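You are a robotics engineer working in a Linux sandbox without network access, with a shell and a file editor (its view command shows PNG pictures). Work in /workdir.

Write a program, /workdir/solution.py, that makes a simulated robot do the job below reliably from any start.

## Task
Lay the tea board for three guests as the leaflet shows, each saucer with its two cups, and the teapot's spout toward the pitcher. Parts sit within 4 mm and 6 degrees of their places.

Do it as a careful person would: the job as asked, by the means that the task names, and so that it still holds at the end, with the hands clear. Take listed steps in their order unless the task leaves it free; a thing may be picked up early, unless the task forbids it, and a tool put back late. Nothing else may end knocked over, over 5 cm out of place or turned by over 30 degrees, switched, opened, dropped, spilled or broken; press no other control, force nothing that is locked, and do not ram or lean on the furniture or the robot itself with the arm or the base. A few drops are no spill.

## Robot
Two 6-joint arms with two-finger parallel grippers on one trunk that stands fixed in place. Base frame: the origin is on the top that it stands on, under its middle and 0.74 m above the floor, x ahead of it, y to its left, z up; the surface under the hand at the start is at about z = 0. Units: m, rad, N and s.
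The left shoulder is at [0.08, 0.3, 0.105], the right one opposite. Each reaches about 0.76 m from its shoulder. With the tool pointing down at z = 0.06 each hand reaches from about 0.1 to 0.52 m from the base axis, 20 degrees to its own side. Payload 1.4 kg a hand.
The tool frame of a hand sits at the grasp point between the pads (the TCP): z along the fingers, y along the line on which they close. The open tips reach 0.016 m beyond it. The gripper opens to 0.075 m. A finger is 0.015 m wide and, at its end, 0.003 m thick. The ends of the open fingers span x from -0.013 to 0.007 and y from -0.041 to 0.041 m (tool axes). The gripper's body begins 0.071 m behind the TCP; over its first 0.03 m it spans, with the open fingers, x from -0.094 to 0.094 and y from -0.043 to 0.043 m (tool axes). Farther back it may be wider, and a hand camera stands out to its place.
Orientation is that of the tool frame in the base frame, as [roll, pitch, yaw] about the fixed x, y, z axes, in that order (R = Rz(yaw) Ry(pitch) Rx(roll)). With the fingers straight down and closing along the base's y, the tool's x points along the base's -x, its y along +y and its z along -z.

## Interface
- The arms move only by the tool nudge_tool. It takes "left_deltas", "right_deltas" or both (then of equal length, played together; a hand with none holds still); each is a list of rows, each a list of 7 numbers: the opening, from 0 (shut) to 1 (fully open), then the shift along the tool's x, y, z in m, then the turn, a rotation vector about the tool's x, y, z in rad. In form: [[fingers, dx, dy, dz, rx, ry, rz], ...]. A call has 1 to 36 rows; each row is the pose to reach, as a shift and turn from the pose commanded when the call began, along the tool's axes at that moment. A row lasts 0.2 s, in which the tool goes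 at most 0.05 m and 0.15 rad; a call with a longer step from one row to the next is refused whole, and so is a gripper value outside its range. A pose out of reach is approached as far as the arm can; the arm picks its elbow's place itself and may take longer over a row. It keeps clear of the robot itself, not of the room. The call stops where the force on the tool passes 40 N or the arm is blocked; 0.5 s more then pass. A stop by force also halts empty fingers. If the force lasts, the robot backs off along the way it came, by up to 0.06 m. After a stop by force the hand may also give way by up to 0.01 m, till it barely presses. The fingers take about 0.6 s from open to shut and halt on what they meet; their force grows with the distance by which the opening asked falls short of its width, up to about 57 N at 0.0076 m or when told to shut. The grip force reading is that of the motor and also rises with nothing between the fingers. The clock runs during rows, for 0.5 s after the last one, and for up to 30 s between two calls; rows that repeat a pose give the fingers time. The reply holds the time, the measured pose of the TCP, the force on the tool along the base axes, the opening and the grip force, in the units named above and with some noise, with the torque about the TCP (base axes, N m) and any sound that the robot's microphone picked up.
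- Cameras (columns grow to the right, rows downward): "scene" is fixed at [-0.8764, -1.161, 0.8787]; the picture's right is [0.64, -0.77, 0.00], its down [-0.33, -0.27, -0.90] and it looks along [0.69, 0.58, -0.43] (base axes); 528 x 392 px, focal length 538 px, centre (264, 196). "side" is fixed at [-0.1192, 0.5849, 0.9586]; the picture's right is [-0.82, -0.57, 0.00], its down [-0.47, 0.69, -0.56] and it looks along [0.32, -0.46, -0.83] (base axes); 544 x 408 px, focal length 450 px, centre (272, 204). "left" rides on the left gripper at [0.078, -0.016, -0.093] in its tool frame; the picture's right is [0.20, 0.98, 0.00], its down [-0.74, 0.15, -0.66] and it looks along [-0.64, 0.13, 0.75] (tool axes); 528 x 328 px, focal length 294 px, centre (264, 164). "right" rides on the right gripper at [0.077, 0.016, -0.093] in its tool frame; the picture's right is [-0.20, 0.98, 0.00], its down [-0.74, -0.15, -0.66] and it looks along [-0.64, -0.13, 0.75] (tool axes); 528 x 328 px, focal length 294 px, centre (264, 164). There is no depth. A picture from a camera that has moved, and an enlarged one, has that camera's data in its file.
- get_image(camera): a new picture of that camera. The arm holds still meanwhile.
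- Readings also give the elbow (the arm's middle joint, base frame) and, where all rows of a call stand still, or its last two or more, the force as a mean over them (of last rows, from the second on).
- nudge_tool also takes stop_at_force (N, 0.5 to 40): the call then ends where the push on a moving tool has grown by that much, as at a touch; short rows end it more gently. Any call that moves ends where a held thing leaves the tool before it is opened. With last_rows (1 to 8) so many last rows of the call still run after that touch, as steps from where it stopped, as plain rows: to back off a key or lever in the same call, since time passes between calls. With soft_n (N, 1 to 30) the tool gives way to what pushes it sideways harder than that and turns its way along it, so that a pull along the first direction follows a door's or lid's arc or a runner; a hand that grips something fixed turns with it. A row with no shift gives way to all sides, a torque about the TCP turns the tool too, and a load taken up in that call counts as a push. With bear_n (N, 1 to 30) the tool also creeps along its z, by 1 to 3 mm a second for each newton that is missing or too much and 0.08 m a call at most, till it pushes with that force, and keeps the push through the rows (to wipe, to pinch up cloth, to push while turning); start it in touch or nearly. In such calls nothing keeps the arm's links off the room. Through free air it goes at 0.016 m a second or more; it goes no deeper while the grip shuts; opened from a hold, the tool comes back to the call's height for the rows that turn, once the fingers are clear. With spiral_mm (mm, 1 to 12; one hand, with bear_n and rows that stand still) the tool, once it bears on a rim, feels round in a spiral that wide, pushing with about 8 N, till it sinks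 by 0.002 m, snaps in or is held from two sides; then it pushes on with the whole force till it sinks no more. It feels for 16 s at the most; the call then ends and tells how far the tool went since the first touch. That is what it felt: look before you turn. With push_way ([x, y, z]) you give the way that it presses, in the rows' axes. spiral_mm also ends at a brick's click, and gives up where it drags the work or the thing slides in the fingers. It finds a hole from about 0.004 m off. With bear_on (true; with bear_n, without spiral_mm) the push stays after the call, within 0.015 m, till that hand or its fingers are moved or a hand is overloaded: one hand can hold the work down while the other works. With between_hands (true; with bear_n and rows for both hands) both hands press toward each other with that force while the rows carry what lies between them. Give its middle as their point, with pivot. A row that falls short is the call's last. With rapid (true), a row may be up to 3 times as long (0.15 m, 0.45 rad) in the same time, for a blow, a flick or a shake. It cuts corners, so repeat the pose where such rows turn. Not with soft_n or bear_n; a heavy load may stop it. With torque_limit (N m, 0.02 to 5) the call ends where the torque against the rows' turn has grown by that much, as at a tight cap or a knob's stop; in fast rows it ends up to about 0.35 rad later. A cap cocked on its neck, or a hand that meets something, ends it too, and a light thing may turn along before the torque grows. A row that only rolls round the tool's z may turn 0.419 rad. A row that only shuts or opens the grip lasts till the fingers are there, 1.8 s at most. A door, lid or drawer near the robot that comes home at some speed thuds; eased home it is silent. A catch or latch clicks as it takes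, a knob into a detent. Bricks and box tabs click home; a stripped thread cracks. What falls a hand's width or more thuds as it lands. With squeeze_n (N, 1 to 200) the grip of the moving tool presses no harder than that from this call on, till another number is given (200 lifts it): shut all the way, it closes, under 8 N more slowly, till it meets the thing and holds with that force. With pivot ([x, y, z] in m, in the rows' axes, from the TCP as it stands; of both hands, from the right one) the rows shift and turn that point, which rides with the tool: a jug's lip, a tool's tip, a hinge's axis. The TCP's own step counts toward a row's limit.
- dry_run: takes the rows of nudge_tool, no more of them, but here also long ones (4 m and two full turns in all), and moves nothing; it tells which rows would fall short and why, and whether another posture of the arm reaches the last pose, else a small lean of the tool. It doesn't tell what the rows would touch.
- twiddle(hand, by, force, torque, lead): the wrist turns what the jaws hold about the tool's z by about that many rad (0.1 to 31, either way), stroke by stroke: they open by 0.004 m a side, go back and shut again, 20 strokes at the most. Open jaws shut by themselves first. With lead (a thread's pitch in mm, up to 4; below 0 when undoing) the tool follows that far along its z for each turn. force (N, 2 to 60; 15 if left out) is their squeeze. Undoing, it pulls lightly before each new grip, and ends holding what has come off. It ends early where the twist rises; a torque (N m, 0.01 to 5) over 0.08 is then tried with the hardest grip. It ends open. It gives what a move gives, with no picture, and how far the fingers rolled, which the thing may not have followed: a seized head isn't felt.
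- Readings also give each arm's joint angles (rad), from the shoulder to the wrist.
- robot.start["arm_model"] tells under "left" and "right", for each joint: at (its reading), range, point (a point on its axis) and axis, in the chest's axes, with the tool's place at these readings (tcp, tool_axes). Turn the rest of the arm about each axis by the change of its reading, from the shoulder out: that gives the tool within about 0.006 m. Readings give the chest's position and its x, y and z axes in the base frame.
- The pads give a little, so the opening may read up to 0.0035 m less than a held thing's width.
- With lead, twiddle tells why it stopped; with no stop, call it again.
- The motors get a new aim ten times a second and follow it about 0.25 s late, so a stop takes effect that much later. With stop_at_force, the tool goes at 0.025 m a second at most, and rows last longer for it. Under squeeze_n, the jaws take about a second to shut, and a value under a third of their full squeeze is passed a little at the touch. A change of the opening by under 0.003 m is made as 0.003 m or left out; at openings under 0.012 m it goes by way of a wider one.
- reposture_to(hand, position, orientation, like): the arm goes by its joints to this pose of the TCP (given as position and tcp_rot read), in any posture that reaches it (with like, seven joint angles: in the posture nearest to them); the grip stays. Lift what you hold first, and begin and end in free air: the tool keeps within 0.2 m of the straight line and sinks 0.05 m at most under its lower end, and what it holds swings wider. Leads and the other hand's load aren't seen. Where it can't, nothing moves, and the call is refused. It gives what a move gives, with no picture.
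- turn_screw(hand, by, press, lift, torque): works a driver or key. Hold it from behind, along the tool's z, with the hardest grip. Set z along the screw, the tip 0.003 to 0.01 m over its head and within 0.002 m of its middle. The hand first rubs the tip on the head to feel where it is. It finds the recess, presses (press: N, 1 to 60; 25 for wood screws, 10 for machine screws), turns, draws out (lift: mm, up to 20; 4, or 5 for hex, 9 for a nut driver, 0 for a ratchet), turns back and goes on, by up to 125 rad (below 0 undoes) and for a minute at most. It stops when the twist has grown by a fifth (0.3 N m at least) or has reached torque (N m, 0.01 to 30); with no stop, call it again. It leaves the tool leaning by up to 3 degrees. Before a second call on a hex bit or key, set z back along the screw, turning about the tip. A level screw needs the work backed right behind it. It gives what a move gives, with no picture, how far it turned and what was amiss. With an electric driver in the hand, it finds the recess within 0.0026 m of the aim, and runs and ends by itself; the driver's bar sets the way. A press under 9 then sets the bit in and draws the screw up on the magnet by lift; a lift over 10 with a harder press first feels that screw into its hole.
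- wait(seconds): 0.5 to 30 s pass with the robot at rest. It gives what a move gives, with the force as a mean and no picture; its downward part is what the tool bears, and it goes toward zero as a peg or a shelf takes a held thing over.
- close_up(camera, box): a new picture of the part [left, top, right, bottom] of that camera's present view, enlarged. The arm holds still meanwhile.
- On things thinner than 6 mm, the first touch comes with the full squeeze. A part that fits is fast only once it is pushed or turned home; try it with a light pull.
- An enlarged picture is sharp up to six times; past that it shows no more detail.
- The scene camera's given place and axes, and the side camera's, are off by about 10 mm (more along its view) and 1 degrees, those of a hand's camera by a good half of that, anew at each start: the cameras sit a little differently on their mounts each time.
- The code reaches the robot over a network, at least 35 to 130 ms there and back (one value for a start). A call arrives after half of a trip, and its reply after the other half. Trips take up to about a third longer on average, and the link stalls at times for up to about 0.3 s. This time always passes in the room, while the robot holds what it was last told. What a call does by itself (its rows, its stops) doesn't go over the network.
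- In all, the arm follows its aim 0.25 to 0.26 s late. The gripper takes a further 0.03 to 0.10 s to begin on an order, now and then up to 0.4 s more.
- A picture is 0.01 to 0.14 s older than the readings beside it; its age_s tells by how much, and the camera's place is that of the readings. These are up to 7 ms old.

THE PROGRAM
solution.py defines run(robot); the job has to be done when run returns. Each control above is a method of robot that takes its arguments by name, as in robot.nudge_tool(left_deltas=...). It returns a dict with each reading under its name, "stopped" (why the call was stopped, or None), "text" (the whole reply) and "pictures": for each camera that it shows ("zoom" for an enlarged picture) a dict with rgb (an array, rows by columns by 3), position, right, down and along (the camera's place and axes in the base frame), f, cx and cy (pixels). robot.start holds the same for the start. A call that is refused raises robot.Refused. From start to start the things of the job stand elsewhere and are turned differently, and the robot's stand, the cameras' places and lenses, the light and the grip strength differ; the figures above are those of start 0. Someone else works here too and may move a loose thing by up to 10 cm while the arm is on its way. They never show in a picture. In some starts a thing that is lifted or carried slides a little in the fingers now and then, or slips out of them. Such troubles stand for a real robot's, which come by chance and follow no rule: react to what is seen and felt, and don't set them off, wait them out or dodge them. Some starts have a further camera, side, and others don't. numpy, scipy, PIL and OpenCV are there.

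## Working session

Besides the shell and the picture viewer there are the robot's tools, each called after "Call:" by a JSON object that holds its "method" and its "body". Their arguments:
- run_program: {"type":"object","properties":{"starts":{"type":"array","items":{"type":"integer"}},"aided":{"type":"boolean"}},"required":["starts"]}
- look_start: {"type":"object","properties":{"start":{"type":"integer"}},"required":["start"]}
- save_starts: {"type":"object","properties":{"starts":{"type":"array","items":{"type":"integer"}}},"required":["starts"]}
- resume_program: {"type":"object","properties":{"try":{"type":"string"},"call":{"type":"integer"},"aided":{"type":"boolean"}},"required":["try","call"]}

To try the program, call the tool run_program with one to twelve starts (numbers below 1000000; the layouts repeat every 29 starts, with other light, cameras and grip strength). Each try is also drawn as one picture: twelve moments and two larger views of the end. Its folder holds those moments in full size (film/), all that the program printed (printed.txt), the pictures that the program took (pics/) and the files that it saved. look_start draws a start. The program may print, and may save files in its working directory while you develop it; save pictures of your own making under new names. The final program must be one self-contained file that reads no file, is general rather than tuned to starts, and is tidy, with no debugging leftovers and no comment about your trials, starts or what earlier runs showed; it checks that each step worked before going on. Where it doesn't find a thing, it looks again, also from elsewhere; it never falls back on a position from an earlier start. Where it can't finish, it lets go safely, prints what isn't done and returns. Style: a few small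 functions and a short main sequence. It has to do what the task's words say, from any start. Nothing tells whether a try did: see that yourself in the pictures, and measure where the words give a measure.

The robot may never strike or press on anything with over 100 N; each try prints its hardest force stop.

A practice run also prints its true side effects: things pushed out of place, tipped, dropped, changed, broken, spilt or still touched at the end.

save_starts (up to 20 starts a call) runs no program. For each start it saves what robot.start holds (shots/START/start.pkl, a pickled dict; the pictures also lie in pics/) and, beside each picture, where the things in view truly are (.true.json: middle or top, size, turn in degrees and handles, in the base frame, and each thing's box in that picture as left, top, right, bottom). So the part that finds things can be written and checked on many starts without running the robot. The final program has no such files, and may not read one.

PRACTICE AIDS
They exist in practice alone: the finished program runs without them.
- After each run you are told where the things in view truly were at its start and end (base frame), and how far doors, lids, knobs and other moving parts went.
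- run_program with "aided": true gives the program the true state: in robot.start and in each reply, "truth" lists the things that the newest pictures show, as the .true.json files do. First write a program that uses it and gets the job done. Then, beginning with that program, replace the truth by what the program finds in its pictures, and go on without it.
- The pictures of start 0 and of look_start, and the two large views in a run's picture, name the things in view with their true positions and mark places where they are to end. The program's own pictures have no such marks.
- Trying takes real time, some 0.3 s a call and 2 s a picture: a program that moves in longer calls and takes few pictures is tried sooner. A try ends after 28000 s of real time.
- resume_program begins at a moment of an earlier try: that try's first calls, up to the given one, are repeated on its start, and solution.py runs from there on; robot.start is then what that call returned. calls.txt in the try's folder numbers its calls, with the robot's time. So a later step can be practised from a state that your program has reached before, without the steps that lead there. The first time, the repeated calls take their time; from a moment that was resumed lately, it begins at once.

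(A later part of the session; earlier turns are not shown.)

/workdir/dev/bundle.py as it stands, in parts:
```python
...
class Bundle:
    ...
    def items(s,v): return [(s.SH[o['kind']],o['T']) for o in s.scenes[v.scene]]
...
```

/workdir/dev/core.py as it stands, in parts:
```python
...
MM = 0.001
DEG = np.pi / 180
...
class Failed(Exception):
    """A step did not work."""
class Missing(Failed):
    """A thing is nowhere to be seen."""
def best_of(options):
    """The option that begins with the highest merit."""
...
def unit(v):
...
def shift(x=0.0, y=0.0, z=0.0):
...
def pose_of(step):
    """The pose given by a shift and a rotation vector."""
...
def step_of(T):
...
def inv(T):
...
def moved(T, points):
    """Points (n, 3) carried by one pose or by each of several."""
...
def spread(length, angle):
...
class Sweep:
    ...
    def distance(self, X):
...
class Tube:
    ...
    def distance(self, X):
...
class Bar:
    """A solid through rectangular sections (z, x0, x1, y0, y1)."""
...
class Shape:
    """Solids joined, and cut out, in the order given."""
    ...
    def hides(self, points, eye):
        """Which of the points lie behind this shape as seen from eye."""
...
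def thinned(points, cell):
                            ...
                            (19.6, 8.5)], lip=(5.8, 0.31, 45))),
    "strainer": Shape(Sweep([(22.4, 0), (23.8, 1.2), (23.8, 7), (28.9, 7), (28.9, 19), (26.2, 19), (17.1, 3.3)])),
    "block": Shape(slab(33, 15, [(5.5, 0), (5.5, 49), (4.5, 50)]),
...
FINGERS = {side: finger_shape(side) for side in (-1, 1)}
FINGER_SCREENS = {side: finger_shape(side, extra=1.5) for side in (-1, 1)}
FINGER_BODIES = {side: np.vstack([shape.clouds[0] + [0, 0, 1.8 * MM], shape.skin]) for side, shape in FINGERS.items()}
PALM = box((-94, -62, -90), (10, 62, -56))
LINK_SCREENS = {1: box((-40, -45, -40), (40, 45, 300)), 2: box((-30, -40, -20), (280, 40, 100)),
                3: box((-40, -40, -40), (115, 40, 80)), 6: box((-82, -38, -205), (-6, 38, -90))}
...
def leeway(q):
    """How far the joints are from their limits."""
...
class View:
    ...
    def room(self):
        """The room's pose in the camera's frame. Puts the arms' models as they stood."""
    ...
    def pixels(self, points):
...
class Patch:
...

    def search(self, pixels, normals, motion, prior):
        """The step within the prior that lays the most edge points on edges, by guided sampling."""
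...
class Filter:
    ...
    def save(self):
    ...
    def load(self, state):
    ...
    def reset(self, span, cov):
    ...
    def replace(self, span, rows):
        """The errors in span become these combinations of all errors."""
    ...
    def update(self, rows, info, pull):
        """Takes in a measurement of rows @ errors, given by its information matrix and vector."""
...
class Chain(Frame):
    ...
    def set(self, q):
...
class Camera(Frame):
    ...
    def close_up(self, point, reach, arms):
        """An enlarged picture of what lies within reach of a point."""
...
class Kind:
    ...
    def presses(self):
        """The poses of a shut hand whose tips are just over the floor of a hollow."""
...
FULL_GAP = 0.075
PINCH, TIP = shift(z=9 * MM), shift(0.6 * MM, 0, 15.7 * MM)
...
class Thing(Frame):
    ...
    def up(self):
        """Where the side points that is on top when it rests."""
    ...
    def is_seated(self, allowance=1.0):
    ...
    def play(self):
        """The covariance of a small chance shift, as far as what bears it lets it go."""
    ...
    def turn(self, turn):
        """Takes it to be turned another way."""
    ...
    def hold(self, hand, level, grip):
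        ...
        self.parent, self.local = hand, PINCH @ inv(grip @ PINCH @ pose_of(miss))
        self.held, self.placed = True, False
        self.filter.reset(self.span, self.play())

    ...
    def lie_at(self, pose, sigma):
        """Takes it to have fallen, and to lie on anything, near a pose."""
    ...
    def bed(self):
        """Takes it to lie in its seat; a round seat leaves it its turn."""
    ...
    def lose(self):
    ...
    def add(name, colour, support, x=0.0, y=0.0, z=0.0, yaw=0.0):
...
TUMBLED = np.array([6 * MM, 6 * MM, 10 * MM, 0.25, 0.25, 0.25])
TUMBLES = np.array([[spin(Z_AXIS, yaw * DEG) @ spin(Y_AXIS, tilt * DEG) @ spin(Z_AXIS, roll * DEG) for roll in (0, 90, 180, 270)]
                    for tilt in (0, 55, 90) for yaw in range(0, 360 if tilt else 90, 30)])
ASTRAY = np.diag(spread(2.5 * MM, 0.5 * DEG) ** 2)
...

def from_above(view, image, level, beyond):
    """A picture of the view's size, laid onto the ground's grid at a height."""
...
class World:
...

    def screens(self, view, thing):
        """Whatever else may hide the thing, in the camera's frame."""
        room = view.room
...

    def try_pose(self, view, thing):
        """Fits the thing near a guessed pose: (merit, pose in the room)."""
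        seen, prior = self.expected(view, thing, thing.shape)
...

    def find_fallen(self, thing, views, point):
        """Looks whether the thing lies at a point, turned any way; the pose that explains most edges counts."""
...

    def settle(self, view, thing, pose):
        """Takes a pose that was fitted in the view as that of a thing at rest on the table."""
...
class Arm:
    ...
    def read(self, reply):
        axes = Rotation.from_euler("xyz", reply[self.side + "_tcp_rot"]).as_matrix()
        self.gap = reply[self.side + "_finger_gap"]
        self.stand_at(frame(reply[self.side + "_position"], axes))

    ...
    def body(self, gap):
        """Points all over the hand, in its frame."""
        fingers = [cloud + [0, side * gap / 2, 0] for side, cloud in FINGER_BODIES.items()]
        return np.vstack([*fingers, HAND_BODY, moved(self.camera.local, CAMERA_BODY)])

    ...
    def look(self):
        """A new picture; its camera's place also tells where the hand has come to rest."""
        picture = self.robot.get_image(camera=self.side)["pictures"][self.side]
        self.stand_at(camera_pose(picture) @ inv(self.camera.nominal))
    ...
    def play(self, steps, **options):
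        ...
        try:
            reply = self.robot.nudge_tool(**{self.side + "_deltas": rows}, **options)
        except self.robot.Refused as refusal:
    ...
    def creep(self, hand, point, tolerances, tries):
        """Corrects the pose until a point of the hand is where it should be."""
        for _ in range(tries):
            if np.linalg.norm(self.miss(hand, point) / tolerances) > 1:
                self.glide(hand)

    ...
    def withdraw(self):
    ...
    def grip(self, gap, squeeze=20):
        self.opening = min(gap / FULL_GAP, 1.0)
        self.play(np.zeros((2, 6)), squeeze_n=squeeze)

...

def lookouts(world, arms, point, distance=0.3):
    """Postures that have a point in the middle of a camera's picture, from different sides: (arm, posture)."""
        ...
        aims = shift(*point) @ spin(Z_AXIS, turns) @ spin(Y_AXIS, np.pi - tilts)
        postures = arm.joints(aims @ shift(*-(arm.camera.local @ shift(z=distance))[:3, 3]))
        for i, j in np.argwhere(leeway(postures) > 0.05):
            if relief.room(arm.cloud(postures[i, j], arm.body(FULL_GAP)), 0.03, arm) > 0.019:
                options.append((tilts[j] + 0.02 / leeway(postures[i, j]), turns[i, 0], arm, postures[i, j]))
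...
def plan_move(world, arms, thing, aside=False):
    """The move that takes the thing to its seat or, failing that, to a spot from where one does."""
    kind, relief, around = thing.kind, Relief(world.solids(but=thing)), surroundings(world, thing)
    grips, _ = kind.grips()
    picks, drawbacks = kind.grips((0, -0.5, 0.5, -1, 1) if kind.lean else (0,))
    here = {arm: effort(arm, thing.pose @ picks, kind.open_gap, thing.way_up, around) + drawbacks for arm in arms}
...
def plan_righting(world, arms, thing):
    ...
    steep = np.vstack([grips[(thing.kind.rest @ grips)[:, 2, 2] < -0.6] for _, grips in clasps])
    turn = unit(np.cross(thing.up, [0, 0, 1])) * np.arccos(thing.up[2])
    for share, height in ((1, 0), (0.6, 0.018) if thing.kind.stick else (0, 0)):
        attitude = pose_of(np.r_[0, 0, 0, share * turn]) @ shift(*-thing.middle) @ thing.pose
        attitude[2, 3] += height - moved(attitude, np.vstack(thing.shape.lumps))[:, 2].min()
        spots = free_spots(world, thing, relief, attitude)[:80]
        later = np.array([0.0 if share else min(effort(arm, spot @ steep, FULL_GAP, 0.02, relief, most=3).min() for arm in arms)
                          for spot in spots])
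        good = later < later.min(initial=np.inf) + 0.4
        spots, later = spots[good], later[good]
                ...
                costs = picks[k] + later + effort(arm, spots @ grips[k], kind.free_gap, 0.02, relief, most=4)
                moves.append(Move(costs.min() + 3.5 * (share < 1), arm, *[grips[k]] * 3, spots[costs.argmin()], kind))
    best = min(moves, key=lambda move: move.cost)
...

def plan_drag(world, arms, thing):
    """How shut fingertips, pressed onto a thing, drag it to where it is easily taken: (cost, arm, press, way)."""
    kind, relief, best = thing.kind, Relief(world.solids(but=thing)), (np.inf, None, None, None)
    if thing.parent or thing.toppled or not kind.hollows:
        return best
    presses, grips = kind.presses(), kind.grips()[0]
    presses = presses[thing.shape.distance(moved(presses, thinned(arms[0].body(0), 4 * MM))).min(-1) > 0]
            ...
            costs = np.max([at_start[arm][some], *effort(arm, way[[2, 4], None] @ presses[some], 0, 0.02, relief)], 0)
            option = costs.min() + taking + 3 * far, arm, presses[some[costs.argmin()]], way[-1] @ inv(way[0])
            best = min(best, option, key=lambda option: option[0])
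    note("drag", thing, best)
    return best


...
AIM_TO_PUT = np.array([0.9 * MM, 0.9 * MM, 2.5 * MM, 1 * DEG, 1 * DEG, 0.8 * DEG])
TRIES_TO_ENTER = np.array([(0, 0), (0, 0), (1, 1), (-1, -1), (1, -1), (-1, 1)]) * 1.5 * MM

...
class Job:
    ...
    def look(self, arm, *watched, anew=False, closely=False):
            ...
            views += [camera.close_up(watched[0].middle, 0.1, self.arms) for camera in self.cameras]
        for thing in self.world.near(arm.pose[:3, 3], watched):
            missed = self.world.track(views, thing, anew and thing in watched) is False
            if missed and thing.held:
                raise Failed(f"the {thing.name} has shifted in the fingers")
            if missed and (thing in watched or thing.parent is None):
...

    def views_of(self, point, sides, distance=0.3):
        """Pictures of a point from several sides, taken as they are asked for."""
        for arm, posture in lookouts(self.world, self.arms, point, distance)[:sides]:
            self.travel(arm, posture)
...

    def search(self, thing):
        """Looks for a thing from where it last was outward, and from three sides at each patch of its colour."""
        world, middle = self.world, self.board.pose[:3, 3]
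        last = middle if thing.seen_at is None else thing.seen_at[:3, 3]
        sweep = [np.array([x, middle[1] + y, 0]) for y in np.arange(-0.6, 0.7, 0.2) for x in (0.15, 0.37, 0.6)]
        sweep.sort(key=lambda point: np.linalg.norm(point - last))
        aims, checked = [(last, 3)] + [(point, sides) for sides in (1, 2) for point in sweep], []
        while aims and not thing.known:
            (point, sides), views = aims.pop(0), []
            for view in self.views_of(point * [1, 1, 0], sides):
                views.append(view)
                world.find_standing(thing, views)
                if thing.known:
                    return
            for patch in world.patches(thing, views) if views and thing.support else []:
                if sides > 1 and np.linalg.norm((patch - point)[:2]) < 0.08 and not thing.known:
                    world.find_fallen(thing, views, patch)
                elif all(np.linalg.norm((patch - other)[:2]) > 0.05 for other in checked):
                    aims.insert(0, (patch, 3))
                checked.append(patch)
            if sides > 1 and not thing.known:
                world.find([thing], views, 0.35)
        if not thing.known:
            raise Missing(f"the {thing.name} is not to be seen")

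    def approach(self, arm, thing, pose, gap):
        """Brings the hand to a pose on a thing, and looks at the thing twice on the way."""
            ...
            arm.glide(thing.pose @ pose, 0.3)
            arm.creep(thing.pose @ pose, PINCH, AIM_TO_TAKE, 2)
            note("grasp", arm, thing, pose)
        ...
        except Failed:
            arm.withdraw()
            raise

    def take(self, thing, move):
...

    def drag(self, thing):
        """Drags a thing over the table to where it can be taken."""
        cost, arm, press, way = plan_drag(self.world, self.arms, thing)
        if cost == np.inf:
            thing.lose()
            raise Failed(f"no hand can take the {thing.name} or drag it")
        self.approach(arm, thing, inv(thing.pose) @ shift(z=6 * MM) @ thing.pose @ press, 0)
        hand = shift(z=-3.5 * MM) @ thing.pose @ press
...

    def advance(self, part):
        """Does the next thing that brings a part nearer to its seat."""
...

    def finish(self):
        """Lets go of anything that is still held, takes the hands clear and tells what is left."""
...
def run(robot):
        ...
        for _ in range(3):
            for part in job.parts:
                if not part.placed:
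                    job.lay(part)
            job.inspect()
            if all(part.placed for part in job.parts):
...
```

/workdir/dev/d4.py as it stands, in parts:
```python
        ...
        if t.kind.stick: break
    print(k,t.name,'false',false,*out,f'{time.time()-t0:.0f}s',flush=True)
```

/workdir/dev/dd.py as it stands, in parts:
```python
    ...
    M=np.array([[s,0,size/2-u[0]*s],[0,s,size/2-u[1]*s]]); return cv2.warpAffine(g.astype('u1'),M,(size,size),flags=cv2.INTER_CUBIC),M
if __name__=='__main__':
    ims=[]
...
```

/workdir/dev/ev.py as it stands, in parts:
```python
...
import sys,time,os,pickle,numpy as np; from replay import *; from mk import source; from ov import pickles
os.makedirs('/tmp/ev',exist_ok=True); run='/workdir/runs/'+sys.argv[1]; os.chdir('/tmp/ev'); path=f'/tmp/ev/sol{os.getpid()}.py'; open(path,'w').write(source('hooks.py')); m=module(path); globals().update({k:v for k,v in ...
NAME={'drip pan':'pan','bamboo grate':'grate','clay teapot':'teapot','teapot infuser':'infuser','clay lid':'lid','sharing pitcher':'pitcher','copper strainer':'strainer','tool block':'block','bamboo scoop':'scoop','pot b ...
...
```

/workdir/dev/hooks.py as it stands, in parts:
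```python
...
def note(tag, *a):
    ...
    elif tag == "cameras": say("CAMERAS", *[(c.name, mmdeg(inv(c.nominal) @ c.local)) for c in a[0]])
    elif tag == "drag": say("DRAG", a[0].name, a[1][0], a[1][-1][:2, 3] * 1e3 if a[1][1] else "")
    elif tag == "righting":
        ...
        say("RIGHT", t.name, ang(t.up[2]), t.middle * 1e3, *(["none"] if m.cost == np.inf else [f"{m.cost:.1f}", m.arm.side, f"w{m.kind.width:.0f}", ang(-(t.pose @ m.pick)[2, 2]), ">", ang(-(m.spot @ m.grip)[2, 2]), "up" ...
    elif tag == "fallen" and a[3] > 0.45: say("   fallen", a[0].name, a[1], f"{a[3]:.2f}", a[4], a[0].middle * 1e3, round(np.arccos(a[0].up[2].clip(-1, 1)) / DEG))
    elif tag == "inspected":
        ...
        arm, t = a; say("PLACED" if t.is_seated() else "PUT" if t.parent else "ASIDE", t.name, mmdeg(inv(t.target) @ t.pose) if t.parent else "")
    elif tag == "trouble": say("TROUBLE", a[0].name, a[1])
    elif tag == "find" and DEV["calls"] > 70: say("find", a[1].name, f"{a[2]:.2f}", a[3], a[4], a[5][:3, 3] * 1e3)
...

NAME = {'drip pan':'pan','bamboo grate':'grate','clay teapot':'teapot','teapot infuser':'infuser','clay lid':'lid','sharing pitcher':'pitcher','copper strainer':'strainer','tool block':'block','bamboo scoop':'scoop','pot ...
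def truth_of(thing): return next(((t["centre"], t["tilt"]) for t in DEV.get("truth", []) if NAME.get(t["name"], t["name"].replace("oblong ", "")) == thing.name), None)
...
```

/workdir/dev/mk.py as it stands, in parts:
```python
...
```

View /workdir/dev/a.png

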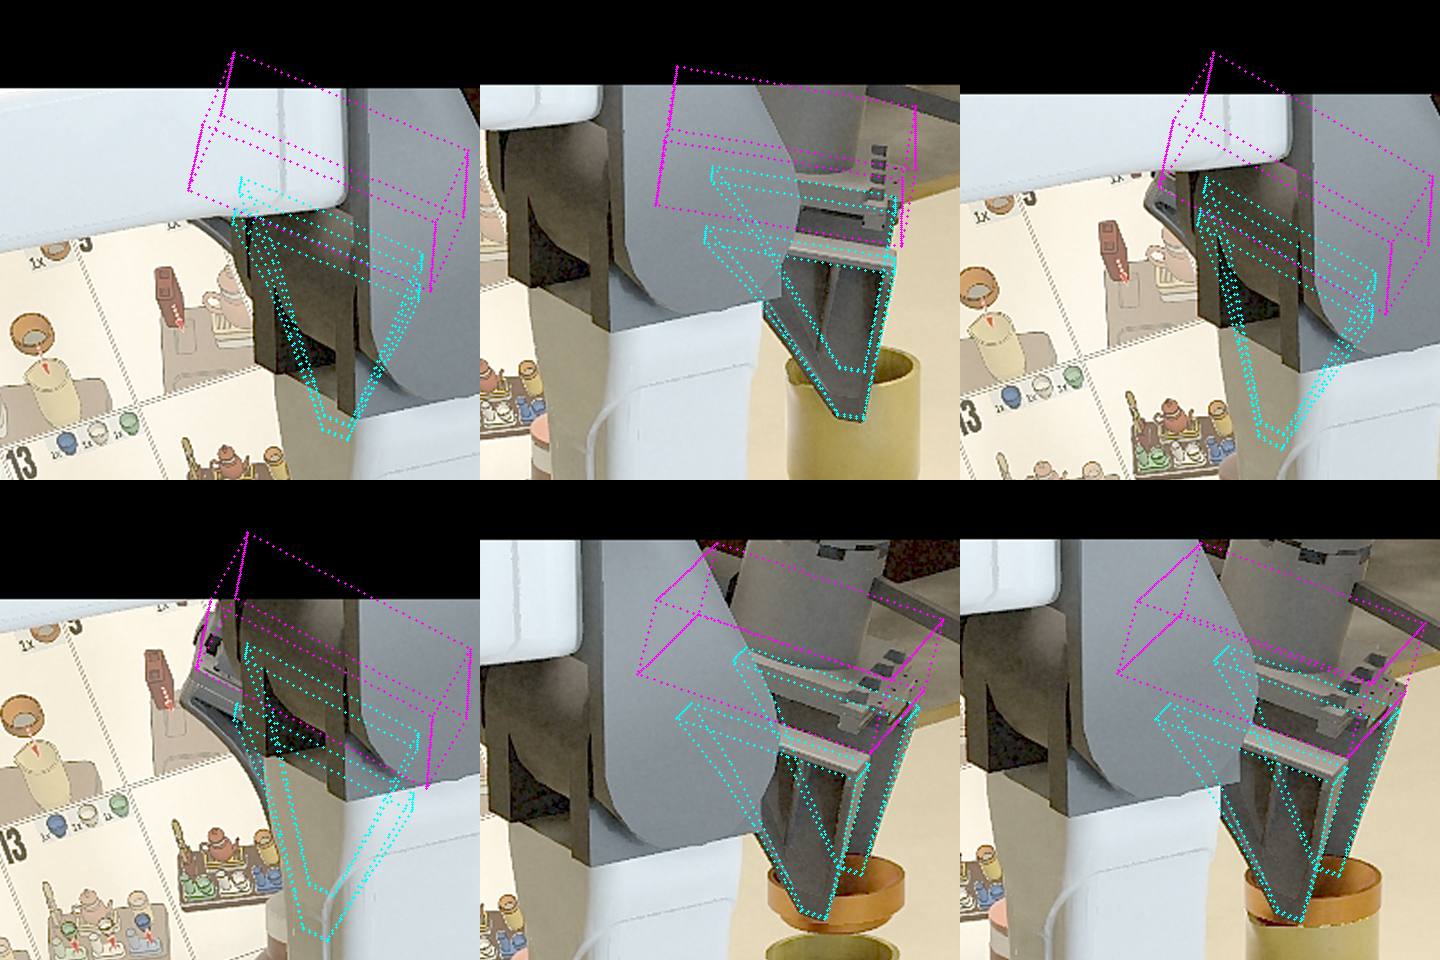

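```bash
cd /workdir/dev; export OMP_NUM_THREADS=1 OPENBLAS_NUM_THREADS=1; cat > z2.py <<'EOF'
from ov import *; import glob
cands=[]; N=types.SimpleNamespace
for run in sorted(glob.glob('/workdir/runs/030_*')+glob.glob('/workdir/runs/028_*')):
    L=looks(run); R=records(run)
    for c,l in L.items():
        if c>=len(R) or R[c][0]!='close_up' : continue
        name=R[c][1]['camera']; C=l['cameras'][name]; H=l['hand']; p=next(iter(R[c][2]['pictures'].values()))
        Q=np.array([[-.1,0,-.055],[-.07,0,-.04],[-.04,0,-.02]])
        d=unit(H[:3,3]-C[:3,3]); P=moved(inv(C)@H,Q); u=np.array([p['cx'],p['cy']])+p['f']*P[:,:2]/P[:,2:]
        if abs(d@H[:3,1])<0.6 or not ((u>10).all() and (u<[500,380]).all()): continue
        hid=any(s.hides(moved(inv(Ls[k])@H,Q),(inv(Ls[k])@C)[:3,3]).any() for Ls,_,_ in l['links'].values() for k,s in LINK_SCREENS.items() if k<6)
        if not hid: cands.append((abs(d@H[:3,1]),run,c,u,p['f']/P[0,2]/1e3))
cands.sort(key=lambda c:-c[0]); ims=[]; seen=set()
for s,run,c,u,scale in cands:
    if any(r==run and abs(c-k)<25 for r,k in seen): continue
    l=looks(run)[c]; R=records(run); W,v=scene(run,c,l,R)
    seen.add((run,c)); print(s,run,c,scale,l['gap']); T=v.room@l['hand']
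    side=np.sign(inv(T)[1,3]); y=side*(l['gap']/2+0.004)
    x,z=np.meshgrid(np.arange(-115,25,.3),np.arange(-110,25,.3)); at=v.pixels(moved(T,np.dstack([x,0*x+y*1e3,z])*MM)).astype('f4')
    g=(v.rgb/max(np.percentile(v.rgb,99),60)).clip(0,1)**0.45*255; im=cv2.remap(g.astype('u1'),at,None,cv2.INTER_CUBIC)
    for a in range(-100,21,20):
        for b in range(-100,21,20): cv2.circle(im,(int((a+115)/.3),int((b+110)/.3)),2,(255,0,255),-1)
    S=FINGERS[1].solids[0].sections*1e3; cv2.polylines(im,[((np.c_[S[:,1]+115,S[:,0]+110])/.3).astype('i4')],False,(0,255,255))
    ims.append(im)
    if len(ims)==6: break
Image.fromarray(mont(ims,3)).save('a.png')
EOF
python z2.py
```

```text
0.9465534369284048 /workdir/runs/028_start3 537 2.0547557939956227 0.0311
0.9389479583105661 /workdir/runs/030_start12 193 2.035565646036784 0.0138
0.9192922809698127 /workdir/runs/030_start12 314 2.009592147996788 0.0114
0.9002642117201483 /workdir/runs/030_start12 283 2.056617833169702 0.0285
0.8948479955754375 /workdir/runs/030_start0 495 1.687172258024786 0.0307
0.886736167537911 /workdir/runs/028_start3 308 2.0273118006973445 0.0115
```

View /workdir/dev/a.png

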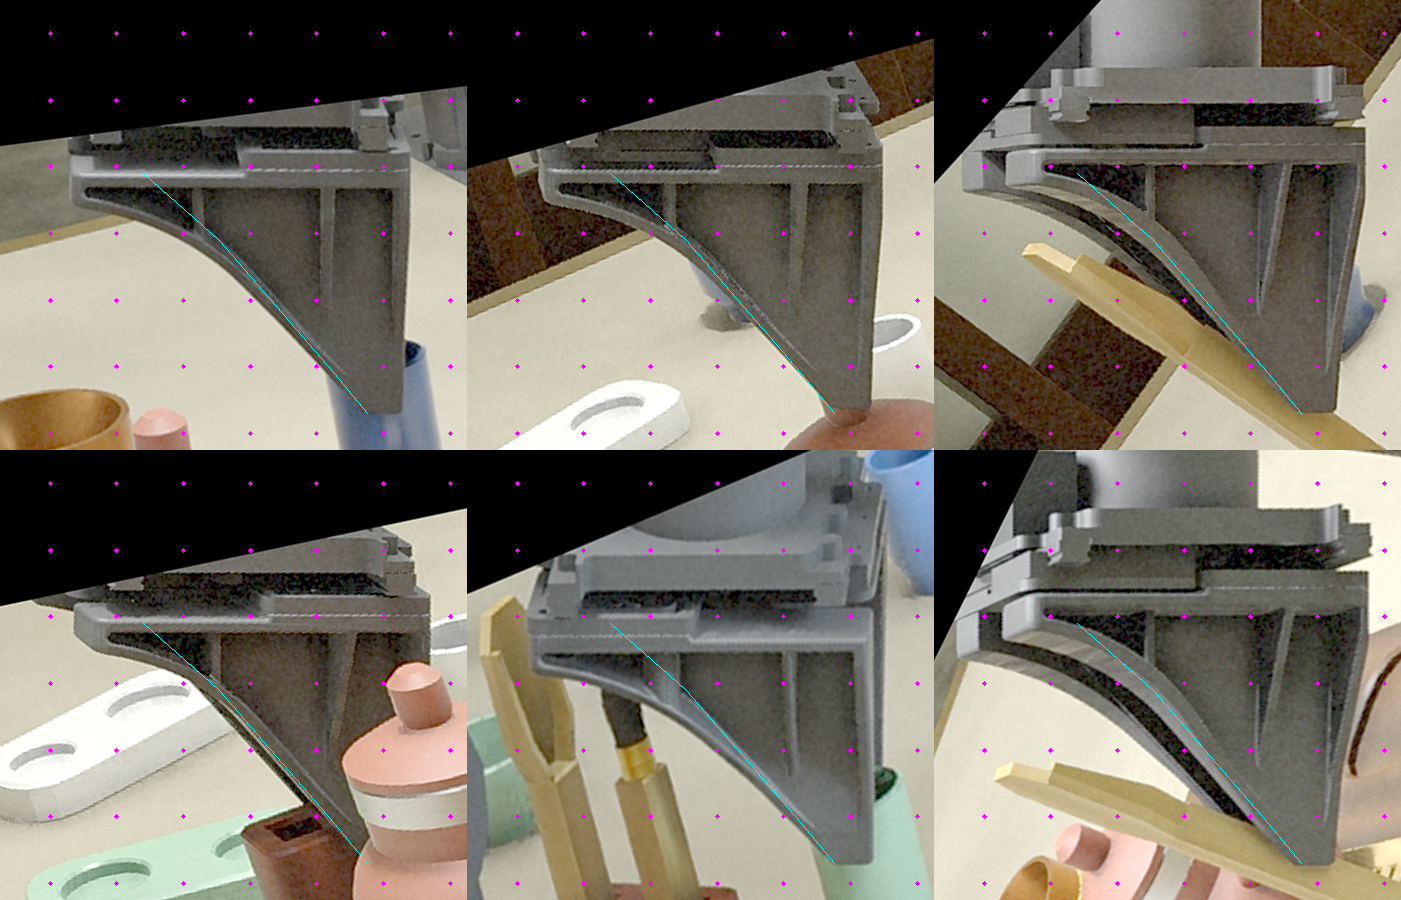

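```bash
cd /workdir/dev; export OMP_NUM_THREADS=1 OPENBLAS_NUM_THREADS=1; cp -r src src_ctx9
cat > z3.py <<'EOF'
import core,glob; from core import *; from replay import Stub
np.set_printoptions(precision=2,suppress=True,linewidth=200); core.note=lambda *a:0
def shape(side):
    S=[(-58,-93,6.8,2.8,24.5),(-48,-93,6.8,2.3,20.8),(-45,-74,6.8,2.2,19.7),(-38,-56,6.8,1.8,17.1),(-28,-43,6.7,1.2,12.8),(-18,-32,6.6,0.7,8.5),(2,-14.7,6.3,-0.3,4.1),(13.9,-4.7,6,0,2.6)]
    return Shape(Bar([(z,x0,x1,*sorted((side*y0,side*y1))) for z,x0,x1,y0,y1 in S]))
old=dict(FINGERS); new={s:shape(s) for s in old}; plain=core.fit_edges
def fe(*a):
    f=plain(*a); H.append(round(f.hits,2)); return f
core.fit_edges=fe
for run in sorted(glob.glob('/workdir/runs/030_*'))[:6]:
    out=[]; H=[]
    for F in(old,new):
        FINGERS.update(F); job=Job(Stub(run))
        for a in job.arms: job.world.check_fingers(a)
        out.append(np.array([step_of(a.camera.local@inv(a.camera.nominal))/spread(MM,DEG) for a in job.arms]))
    print(H,(out[1]-out[0]).ravel())
EOF
python z3.py
```

```text
[np.float64(0.89), np.float64(0.96), np.float64(0.96), np.float64(0.96), np.float64(0.81), np.float64(0.87), np.float64(0.93), np.float64(0.91)] [ 0.3  -0.04 -0.59  0.07  0.01  0.    1.02  0.21 -1.62 -0.02  0.04  0.09]
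[np.float64(0.97), np.float64(0.96), np.float64(0.91), np.float64(0.96), np.float64(0.88), np.float64(0.86), np.float64(0.8), np.float64(0.86)] [-1.56  0.23  2.44 -0.08 -0.14  0.02  0.54  0.1  -1.03  0.01 -0.03  0.04]
[np.float64(0.93), np.float64(0.95), np.float64(0.85), np.float64(0.33), np.float64(0.9), np.float64(0.89), np.float64(0.76), np.float64(0.37)] [-2.1   0.35  3.72  0.02 -0.14  0.    0.52  0.38 -0.69  0.15 -0.09 -0.04]
[np.float64(0.94), np.float64(0.97), np.float64(0.98), np.float64(0.94), np.float64(0.85), np.float64(0.53), np.float64(0.94), np.float64(0.89)] [-4.71  0.1   8.91 -0.08 -0.39 -0.78 -0.54 -0.08  0.75  0.05 -0.1   0.08]
[np.float64(0.9), np.float64(0.97), np.float64(0.92), np.float64(0.93), np.float64(0.83), np.float64(0.91), np.float64(0.87), np.float64(0.86)] [-0.34  0.06  0.49  0.1  -0.07  0.05  0.03  0.01 -0.13 -0.01 -0.01 -0.01]
[np.float64(0.87), np.float64(0.92), np.float64(0.86), np.float64(0.97), np.float64(0.85), np.float64(0.87), np.float64(0.81), np.float64(0.92)] [ 0.07  0.   -0.12 -0.01 -0.09 -0.06 -0.96 -0.21  1.55  0.02 -0.09  0.05]
```

```bash
cd /workdir/dev; export OMP_NUM_THREADS=1 OPENBLAS_NUM_THREADS=1; cat ed.py; cat > e9.py <<'EOF'
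from ed import *
sub('p2b', '''FINGER_BODIES = {side: np.vstack([shape.clouds[0] + [0, 0, 1.8 * MM], shape.skin]) for side, shape in FINGERS.items()}
''', '''FINGER_HEEL = Shape(Bar([(-66, -94, -45, 2, 25), (-47, -94, -45, 2, 21), (-44, -72, -45, 2, 20), (-33, -50, -45, 1, 16)]))
FINGER_BODY = np.vstack([FINGERS[1].clouds[0] + [0, 0, 1.8 * MM], FINGERS[1].skin, thinned(FINGER_HEEL.creases[0], 6 * MM)])
''')
sub('p7', '''        fingers = [cloud + [0, side * gap / 2, 0] for side, cloud in FINGER_BODIES.items()]
''', '''        fingers = [(FINGER_BODY + [0, gap / 2, 0]) * [1, side, 1] for side in FINGERS]
''', '''        self.gap = reply[self.side + "_finger_gap"]
''', '''        self.gap, self.force = reply[self.side + "_finger_gap"], np.linalg.norm(reply[self.side + "_ft_force"])
''', '''        """Corrects the pose until a point of the hand is where it should be."""
        for _ in range(tries):
            if np.linalg.norm(self.miss(hand, point) / tolerances) > 1:
''', '''        """Corrects the pose until a point of the hand is where it should be, or the hand bears on something."""
        for _ in range(tries):
            if np.linalg.norm(self.miss(hand, point) / tolerances) > 1 and self.force < 22:
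''')
sub('p6', '''                    for tilt in (0, 55, 90) for yaw in range(0, 360 if tilt else 90, 30)])''',
 '''                    for tilt in (0, 55, 90, 125, 180) for yaw in range(0, 360 if tilt % 180 else 90, 30)])''',
'''    def screens(self, view, thing):
''', '''    def neighbour(self, thing):
        """What has to go first to make room round a thing; parts in their seats go only for one that has fallen."""
        points = moved(thing.pose, thing.shape.skin)
        gaps = {other: other.shape.distance(moved(inv(other.pose), points)).min() for other in self.known(but=thing)
                if other.support and (thing.fallen or not other.placed)}
        return next((self.top_of(other) for other in sorted(gaps, key=gaps.get) if gaps[other] < 0.05), thing)

    def screens(self, view, thing):
''', '''        self.held, self.placed = True, False
''', '''        self.held, self.placed, self.fallen = True, False, False
''', '''    def try_pose(self, view, thing):
''', '''    def clues(self, thing, views):
        """Points at which the thing seems to stand, or where its colour shows."""
        standing = sorted(self.candidates(thing, views), key=lambda candidate: -candidate[0])
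        points = [moved(inv(view.room) @ seen, thing.shape.middle[None])[0] for merit, _, view, seen in standing if merit > 0.3]
        points = (self.patches(thing, views) if thing.support else []) + points
        return [point for k, point in enumerate(points) if is_apart(point, points[:k], 0.03)]

    def try_pose(self, view, thing):
''', '''def from_above(view''', '''def is_apart(point, others, distance):
    return all(np.linalg.norm((point - other)[:2]) > distance for other in others)


def from_above(view''')
between('p6', '    def find_fallen(', '    def settle(', '''    def identify(self, thing, views, points):
        """Looks whether the thing stands, or lies any way at one of the points; the pose that explains most edges counts."""
        def evidence():
            merit, count = self.verify(views, thing)
            note("fallen", thing, merit, count)
            return (merit - 0.4) * count

        start = self.filter.save()
        self.find([thing], views, 0.35)
        options = [(max(1.25 * evidence(), 25) if thing.known else 25, self.filter.save())]
        turns = TUMBLES[:, :4 if thing.kind.ways else 1].reshape(-1, 4, 4) @ shift(*-thing.shape.middle)
        for point, k in product(points if thing.support else [], range(len(views))):
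            self.filter.load(start)
            fits = [self.try_pose(views[k], thing.lie_at(pose, TUMBLED)) for pose in shift(*point) @ turns]
            for _ in range(4):
                pose = best_of(fits)[1]
                fits = [(merit * (other[:3, 2] @ pose[:3, 2] < 0.95), other) for merit, other in fits]
                self.filter.load(start)
                self.refine(views[k:] + views[:k], thing.lie_at(pose, TUMBLED / 2))
                thing.known = True
                options.append((evidence(), self.filter.save()))
        self.filter.load(best_of(options)[1])

    def find_seated(self, thing, view):
        """Looks whether the view clearly shows a lost thing on its seat."""
        if thing.support and thing.support.known:
            self.track([view], self.things["board"])
            thing.parent, thing.local = thing.support, thing.seat
            self.filter.reset(thing.span, thing.play() * 9)
            fit = self.measure(view, thing)
            if fit and fit.hits > 0.7 and self.colour_match(view, thing, fit)[0] > 0.3:
                thing.known = bool(self.track([view], thing, anew=True))
        return thing.known

''')
sub('p8', '''        for i, j in np.argwhere(leeway(postures) > 0.05):
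''', '''        for i, j in np.argwhere((leeway(postures) > 0.05) & (arm.sign * postures[..., 0] > -1.2)):
''', '''def lookouts(world, arms, point, distance=0.3):''', '''def lookouts(world, arms, point):''', 'shift(z=distance)', 'shift(z=0.3)',
'''    turn = unit(np.cross(thing.up, [0, 0, 1])) * np.arccos(thing.up[2])
    for share, height in ((1, 0), (0.6, 0.018) if thing.kind.stick else (0, 0)):
        attitude = pose_of(np.r_[0, 0, 0, share * turn]) @ shift(*-thing.middle) @ thing.pose
''', '''    axis, angle = unit(np.cross(thing.up, [0, 0, 1])), np.arccos(thing.up[2])
    for tilt, height in ((0, 0), (0.4 * angle, 0.018) if thing.kind.stick else (min(angle, np.pi / 2), 0)):
        attitude = pose_of(np.r_[0, 0, 0, (angle - tilt) * axis]) @ shift(*-thing.middle) @ thing.pose
''', '''        later = np.array([0.0 if share else min(effort(arm, spot @ steep, FULL_GAP, 0.02, relief, most=3).min() for arm in arms)
                          for spot in spots])
''', '''        later = np.array([min(effort(arm, spot @ steep, FULL_GAP, 0.02, relief, most=3).min() for arm in arms)
                          if tilt and not height else 0.0 for spot in spots])
''', '3.5 * (share < 1)', '3.5 * (tilt > 0)',
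'''def plan_drag(world, arms, thing):
    """How shut fingertips, pressed onto a thing, drag it to where it is easily taken: (cost, arm, press, way)."""
    kind, relief, best = thing.kind, Relief(world.solids(but=thing)), (np.inf, None, None, None)
    if thing.parent or thing.toppled or not kind.hollows:
        return best
''', '''def plan_drag(world, arms, thing):
    """How shut fingertips, pressed onto a thing, drag it to where it is easily taken: (arm, press, way), if they can."""
    kind, relief, best = thing.kind, Relief(world.solids(but=thing)), (np.inf, None)
    if thing.parent or thing.fallen or not kind.hollows:
        return None
''', '''            option = costs.min() + taking + 3 * far, arm, presses[some[costs.argmin()]], way[-1] @ inv(way[0])
''', '''            option = costs.min() + taking + 3 * far, (arm, presses[some[costs.argmin()]], way[-1] @ inv(way[0]))
''', '''    note("drag", thing, best)
    return best
''', '''    note("drag", thing, best)
    return best[1]
''', '''    """The move that takes the thing to its seat or, failing that, to a spot from where one does."""
''', '''    """The move that takes the thing to its seat or, failing that, to a spot from where one does."""
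    if thing.toppled:
        return plan_righting(world, arms, thing)
''')
sub('p9', '''        for thing in self.world.near(arm.pose[:3, 3], watched):
            missed = self.world.track(views, thing, anew and thing in watched) is False
            if missed and thing.held:
''', '''        seen = {thing: self.world.track(views, thing, anew and thing in watched)
                for thing in self.world.near(arm.pose[:3, 3], watched)}
        for thing in seen:
            missed = seen[thing] is False and not any(seen[other] for other in seen if other.parent is thing)
            if missed and thing.held:
''', '''    def views_of(self, point, sides, distance=0.3):''', '''    def views_of(self, point, sides):''', 'point, distance)[:sides]', 'point)[:sides]',
'''            arm.creep(thing.pose @ pose, PINCH, AIM_TO_TAKE, 2)''', '''            arm.creep(thing.pose @ pose, PINCH, AIM_TO_TAKE, 3)''',
'''            arm.withdraw()
            raise Failed(f"the fingers missed''', '''            arm.withdraw()
            thing.lose()
            raise Failed(f"the fingers missed''',
'''    def drag(self, thing):
        """Drags a thing over the table to where it can be taken."""
        cost, arm, press, way = plan_drag(self.world, self.arms, thing)
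        if cost == np.inf:
            thing.lose()
            raise Failed(f"no hand can take the {thing.name} or drag it")
''', '''    def drag(self, thing, arm, press, way):
        """Drags a thing over the table to where it can be taken."""
''')
between('p9', '    def search(', '    def approach(', '''    def search(self, thing):
        """Looks for a thing from where it last was outward, and from three sides wherever there is a clue to it."""
        world, middle = self.world, self.board.pose[:3, 3]
        last = middle if thing.seen_at is None else thing.seen_at[:3, 3]
        sweep = [np.array([x, middle[1] + y, 0]) for y in np.arange(-0.6, 0.7, 0.2) for x in (0.15, 0.37, 0.6)]
        sweep.sort(key=lambda point: np.linalg.norm(point - last))
        aims = [(last, 3, 0.08)] + [(point, 1, 0) for point in sweep] + [(point, 2, np.inf) for point in sweep]
        followed = []
        while aims and not thing.known:
            (point, sides, reach), views = aims.pop(0), []
            for view in self.views_of(point * [1, 1, 0], sides):
                views.append(view)
                if world.find_seated(thing, view):
                    return
            clues = world.clues(thing, views) if views else []
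            if near := [clue for clue in clues if not is_apart(clue, [point], reach)]:
                world.identify(thing, views, near)
            aims[:0] = [(clue, 3, 0.08) for clue in clues if is_apart(clue, followed + near, 0.05)]
            followed += clues
        if not thing.known:
            raise Missing(f"the {thing.name} is not to be seen")

''')
between('p9', '    def advance(', '    def finish(', '''    def carry(self, thing, move):
        """Makes a move. What had toppled is then looked at afresh."""
        toppled = thing.toppled
        self.take(thing, move)
        if move.spot is None:
            return self.put(move.arm)
        self.put_aside(move.arm, move.spot)
        if toppled:
            thing.lose()

    def advance(self, part, in_turn):
        """Does the next thing that brings a part nearer to its seat, where it goes only in its turn."""
        world, arms = self.world, self.arms
        thing = world.top_of(part)
        move = plan_move(world, arms, thing, aside=thing is not part or not in_turn)
        if move.cost == np.inf and (drag := plan_drag(world, arms, thing)):
            return self.drag(thing, *drag)
        if move.cost == np.inf:
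            thing = world.neighbour(thing)
            move = plan_move(world, arms, thing, aside=True)
        if move.cost == np.inf:
            thing.lose()
            raise Failed(f"no hand can take the {thing.name}")
        self.carry(thing, move)

    def step(self):
        """Works on the first part that is not in place, or on one that has fallen."""
        self.free_hand()
        for thing in self.world.things.values():
            if not thing.known:
                self.search(thing)
        waiting = [part for part in self.parts if not part.placed]
        part = next((part for part in waiting if part.fallen), waiting[0])
        if not part.is_seated():
            self.advance(part, in_turn=part is waiting[0])
        part.placed = part.is_seated()

    def lay(self):
        """Brings the parts to their seats in order, and tries again where a step fails."""
        best, setbacks, trouble = 0, 0, "a part does not sit right"
        while (done := sum(part.placed for part in self.parts)) < len(self.parts):
            if done > best:
                best, setbacks = done, 0
                for arm in self.arms:
                    arm.tried.clear()
            if (setbacks := setbacks + 1) > PATIENCE:
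                raise Failed(f"gave up: {trouble}")
            try:
                self.step()
            except Missing:
                raise
            except Failed as failure:
                trouble = failure
                note("trouble", trouble)

    def overviews(self):
        """Pictures of both halves of the board, by the hands' cameras and by the room's."""
        halves = moved(self.board.pose, np.array([[0, 0.09, 0.04], [0, -0.09, 0.04]]))
        for half in halves:
            yield from self.views_of(half, 3)
        self.park()
        for camera, half in product(self.cameras, halves):
            yield camera.close_up(half, 0.13, self.arms)

    def inspect(self):
        """Looks over the laid board. A part is lost if most views show it out of its place."""
        votes = dict.fromkeys(self.parts, 0)
        for view in self.overviews():
            self.world.track([view], self.board)
            for part in self.parts:
                part.placed = False
                seen = self.world.track([view], part)
                good = seen and part.is_seated(allowance=1.3)
                note("vote", part, seen, good)
                votes[part] += 0 if seen is None else 1 if good else -1
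                if not part.is_seated():
                    part.bed()
                part.placed = True
        for part in self.parts:
            if votes[part] < 0:
                part.lose()
        note("inspected", self, votes)

''')
sub('p9', '''            for part in job.parts:
                if not part.placed:
                    job.lay(part)
''', '''            job.lay()
''', '''TRIES_TO_ENTER =''', '''PATIENCE = 32
TRIES_TO_ENTER =''')
EOF
python e9.py && python - <<'EOF'
s=open('hooks.py').read()
s=s.replace('''say("DRAG", a[0].name, a[1][0], a[1][-1][:2, 3] * 1e3 if a[1][1] else "")''','''say("DRAG", a[0].name, a[1][0], a[1][1][-1][:2, 3] * 1e3 if a[1][1] else "")''')
s=s.replace('''elif tag == "fallen" and a[3] > 0.45: say("   fallen", a[0].name, a[1], f"{a[3]:.2f}", a[4], a[0].middle * 1e3, round(np.arccos(a[0].up[2].clip(-1, 1)) / DEG))''','''elif tag == "fallen" and a[1] > 0.5: DEV["tracks"].append(f"{'f' if a[0].fallen else 'S'}{np.arccos(a[0].up[2].clip(-1, 1)) / DEG:.0f}:{a[1]:.2f}*{a[2]}")''')
s=s.replace('say("TROUBLE", a[0].name, a[1])','say("TROUBLE", a[0])')
open('hooks.py','w').write(s)
EOF
python mk.py; grep -n "find_fallen\|find_standing\|FINGER_BODIES" core.py hooks.py
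```

```text
def sub(f,*pairs):
    p='/workdir/dev/'+(f if '/' in f or f.endswith('.py') else [x for x in __import__('glob').glob('/workdir/dev/src/'+f+'_*.py')][0][13:]); s=open(p).read()
    for a,b in zip(pairs[::2],pairs[1::2]):
        assert s.count(a)==1,(s.count(a),a); s=s.replace(a,b)
    open(p,'w').write(s)
def between(f,a,b,new):
    p=__import__('glob').glob('/workdir/dev/src/'+f+'_*.py')[0]; s=open(p).read(); i=s.index(a); j=s.index(b,i) if b else len(s); open(p,'w').write(s[:i]+new+s[j:])
```

```bash
cd /workdir/dev; export OMP_NUM_THREADS=1 OPENBLAS_NUM_THREADS=1; cat > d6.py <<'EOF'
"""identify on drop samples (k<29) and on the searches of runs"""
from dd import *
NAME = {'drip pan':'pan','bamboo grate':'grate','clay teapot':'teapot','teapot infuser':'infuser','clay lid':'lid','sharing pitcher':'pitcher','copper strainer':'strainer','tool block':'block','bamboo scoop':'scoop','pot brush':'brush'}
def searches(pat):
    for run in sorted(glob.glob('/workdir/runs/'+pat)):
        if not os.path.exists(run+'/searches.pkl'): continue
        seen=set()
        for s in pickles(run+'/searches.pkl'):
            stub=Stub(run); R=stub.R; job=restore(stub,s['state']); t=job.world.things[s['name']]; V=[]; tr=None
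            for k in range(s['call']+1,min(s['call']+10,len(R))):
                if R[k][0]=='close_up' or len(V)==3 or (R[k][0]=='nudge_tool' and 'squeeze_n' in R[k][1]): break
                if R[k][0]=='nudge_tool':
                    for a in job.arms:
                        if a.side+'_deltas' in R[k][1]: a.read(R[k][2])
                if R[k][0]=='get_image':
                    stub.k=k-1; V.append({a.side:a for a in job.arms}[R[k][1]['camera']].look()); tr=next((x for x in R[k][2].get('truth',[]) if NAME.get(x['name'],x['name'].replace('oblong ',''))==t.name),tr)
            key=(t.name,tr and tuple(np.round(tr['centre'],2)))
            if tr and key not in seen: seen.add(key); yield f"{run[-4:]}:{s['call']}",job,t,V,tr
def samples():
    for k in range(1,29):
        job,t,V,F,tr=sample(k); yield k,job,t,V,tr
def note(tag,*a):
    if tag=='fallen': L.append((round((a[1]-.4)*a[2]),('f' if a[0].fallen else 'S')+f'{np.arccos(a[0].up[2].clip(-1,1))/DEG:.0f}'))
if __name__=='__main__':
  core.note=note
  for k,job,t,V,tr in (samples() if sys.argv[1]=='s' else searches(sys.argv[1])):
    W=job.world; c=np.array(tr['centre']); t0=time.time(); L=[]
    if any(W.find_seated(t,v) for v in V): print(k,t.name,'SEATED',tr['centre']); continue
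    C=W.clues(t,V); near=[p for p in C if not is_apart(p,[c],0.08)]
    if near: W.identify(t,V,near)
    best={}
    for e,n in sorted(L,reverse=True): best.setdefault(n[0]+str(round(int(n[1:])/30)),f'{n}:{e}')
    print(k,t.name,'truth',tr['tilt'],len(V),'clues',len(C),len(near),t.known and ('f' if t.fallen else 'S')+f'{np.arccos(t.up[2].clip(-1,1))/DEG:.0f} {np.linalg.norm(t.middle-c)*1e3:.0f}mm |',*list(best.values())[:4],f'{time.time()-t0:.0f}s',flush=True)
EOF
(python d6.py s > o1.txt 2>&1 &) ; python d6.py '030_*' > o2.txt 2>&1; sleep 100; cat o2.txt o1.txt
```

```text
1028:207 pitcher truth 47 3 clues 1 1 f49 9mm | f49:81 f139:37 f119:14 f100:9 20s
1028:289 strainer truth 0 3 clues 1 1 S0 12mm | f2:136 S0:130 f176:36 f48:-56 10s
1028:606 white aroma cup truth 89 3 clues 3 2 f89 10mm | f89:85 f142:26 f120:18 f57:7 12s
1029:216 pitcher truth 86 3 clues 0 0 False 1s
1030:142 infuser truth 91 3 clues 2 1 f90 6mm | f90:80 f122:8 f58:-6 f136:-7 8s
1030:365 scoop truth 90 3 clues 3 1 S0 8mm | f1:220 S0:220 f85:36 f171:-82 33s
1030:619 white aroma cup truth 89 3 clues 2 1 f88 3mm | f88:63 f111:-5 f65:-29 f157:-49 6s
1030:710 green tasting cup truth 63 3 clues 1 1 f65 6mm | f65:87 f125:-4 f103:-16 f139:-19 6s
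1031:54 pan truth 0 3 clues 3 1 S0 7mm | f1:265 S0:262 f180:139 f128:17 38s
1031:243 pitcher truth 0 3 clues 1 1 S0 10mm | f0:222 S0:218 f172:53 f121:-28 27s
1031:284 strainer truth 0 3 clues 2 2 S0 10mm | f3:194 S0:190 f163:19 f167:8 18s
1031:336 block truth 90 3 clues 1 1 f91 9mm | f91:119 f56:54 f165:-25 f124:-49 21s
1031:494 scoop truth 90 3 clues 1 1 S0 7mm | S0:263 f3:241 f165:199 f89:114 32s
1031:633 white saucer truth 0 3 clues 2 1 S0 6mm | f1:430 S0:423 f180:206 f119:-107 36s
1031:732 white aroma cup truth 89 3 clues 1 1 f92 9mm | f92:61 f106:43 f137:-9 f0:-71 5s
1032:140 infuser truth 83 3 clues 2 1 f82 3mm | f83:67 f107:-19 f139:-53 f50:-98 8s
1032:306 block truth 116 3 clues 1 1 f118 3mm | f118:112 f62:111 f102:30 22s
art6:83 grate truth 0 3 clues 1 1 S0 2mm | f2:563 S0:551 f43:-437 f70:-577 56s
1 grate truth 0 3 clues 3 1 S0 2mm | f1:280 S0:274 f171:-286 f44:-439 45s
2 teapot truth 0 3 clues 1 1 S0 1mm | f1:342 S0:339 f170:38 f72:-42 38s
3 infuser truth 83 3 clues 2 1 f82 21mm | f82:70 f124:-62 f34:-71 f141:-86 8s
4 pitcher truth 0 3 clues 2 2 S0 4mm | S0:184 f2:157 f176:60 f147:-30 41s
5 strainer truth 0 3 clues 1 1 f1 1mm | f1:195 f167:73 f148:28 f118:18 7s
6 block truth 0 3 clues 1 1 S0 2mm | S0:232 f0:230 f180:167 f93:19 22s
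7 scoop truth 87 3 clues 1 1 f89 3mm | f89:225 S0:66 f150:-109 23s
8 brush truth 90 3 clues 3 1 S0 2mm | f2:197 S0:185 f25:-144 f53:-241 19s
9 green saucer truth 0 3 clues 1 1 S0 1mm | S0:266 f2:257 f179:178 f156:40 24s
10 white saucer truth 0 3 clues 2 1 S0 2mm | f1:252 S0:243 f179:188 f156:115 26s
11 green aroma cup truth 81 3 clues 1 1 f79 1mm | f79:115 f113:53 5s
12 white aroma cup truth 89 3 clues 2 1 f90 2mm | f90:81 f75:59 f110:20 f156:-30 5s
13 green tasting cup truth 0 1 clues 1 1 S0 0mm | f2:38 S0:33 f49:11 f85:9 2s
14 white tasting cup truth 62 3 clues 3 1 f63 4mm | f63:104 f134:6 f83:2 f145:-5 6s
15 grate truth 0 3 clues 2 2 f0 2mm | f0:567 f179:260 f82:72 f40:28 76s
16 teapot truth 5 3 clues 4 2 f5 4mm | f5:311 f175:101 f114:76 f45:39 67s
17 infuser truth 0 3 clues 1 1 S0 3mm | f1:136 S0:127 f152:-65 f23:-87 9s
18 lid truth 0 3 clues 1 1 S0 4mm | S0:133 f1:130 f21:21 f143:-80 6s
19 pitcher truth 90 3 clues 1 1 f91 2mm | f91:117 f133:-60 f142:-83 f176:-89 22s
20 strainer truth 0 1 clues 2 1 S0 2mm | S0:39 f10:24 f120:3 2s
```

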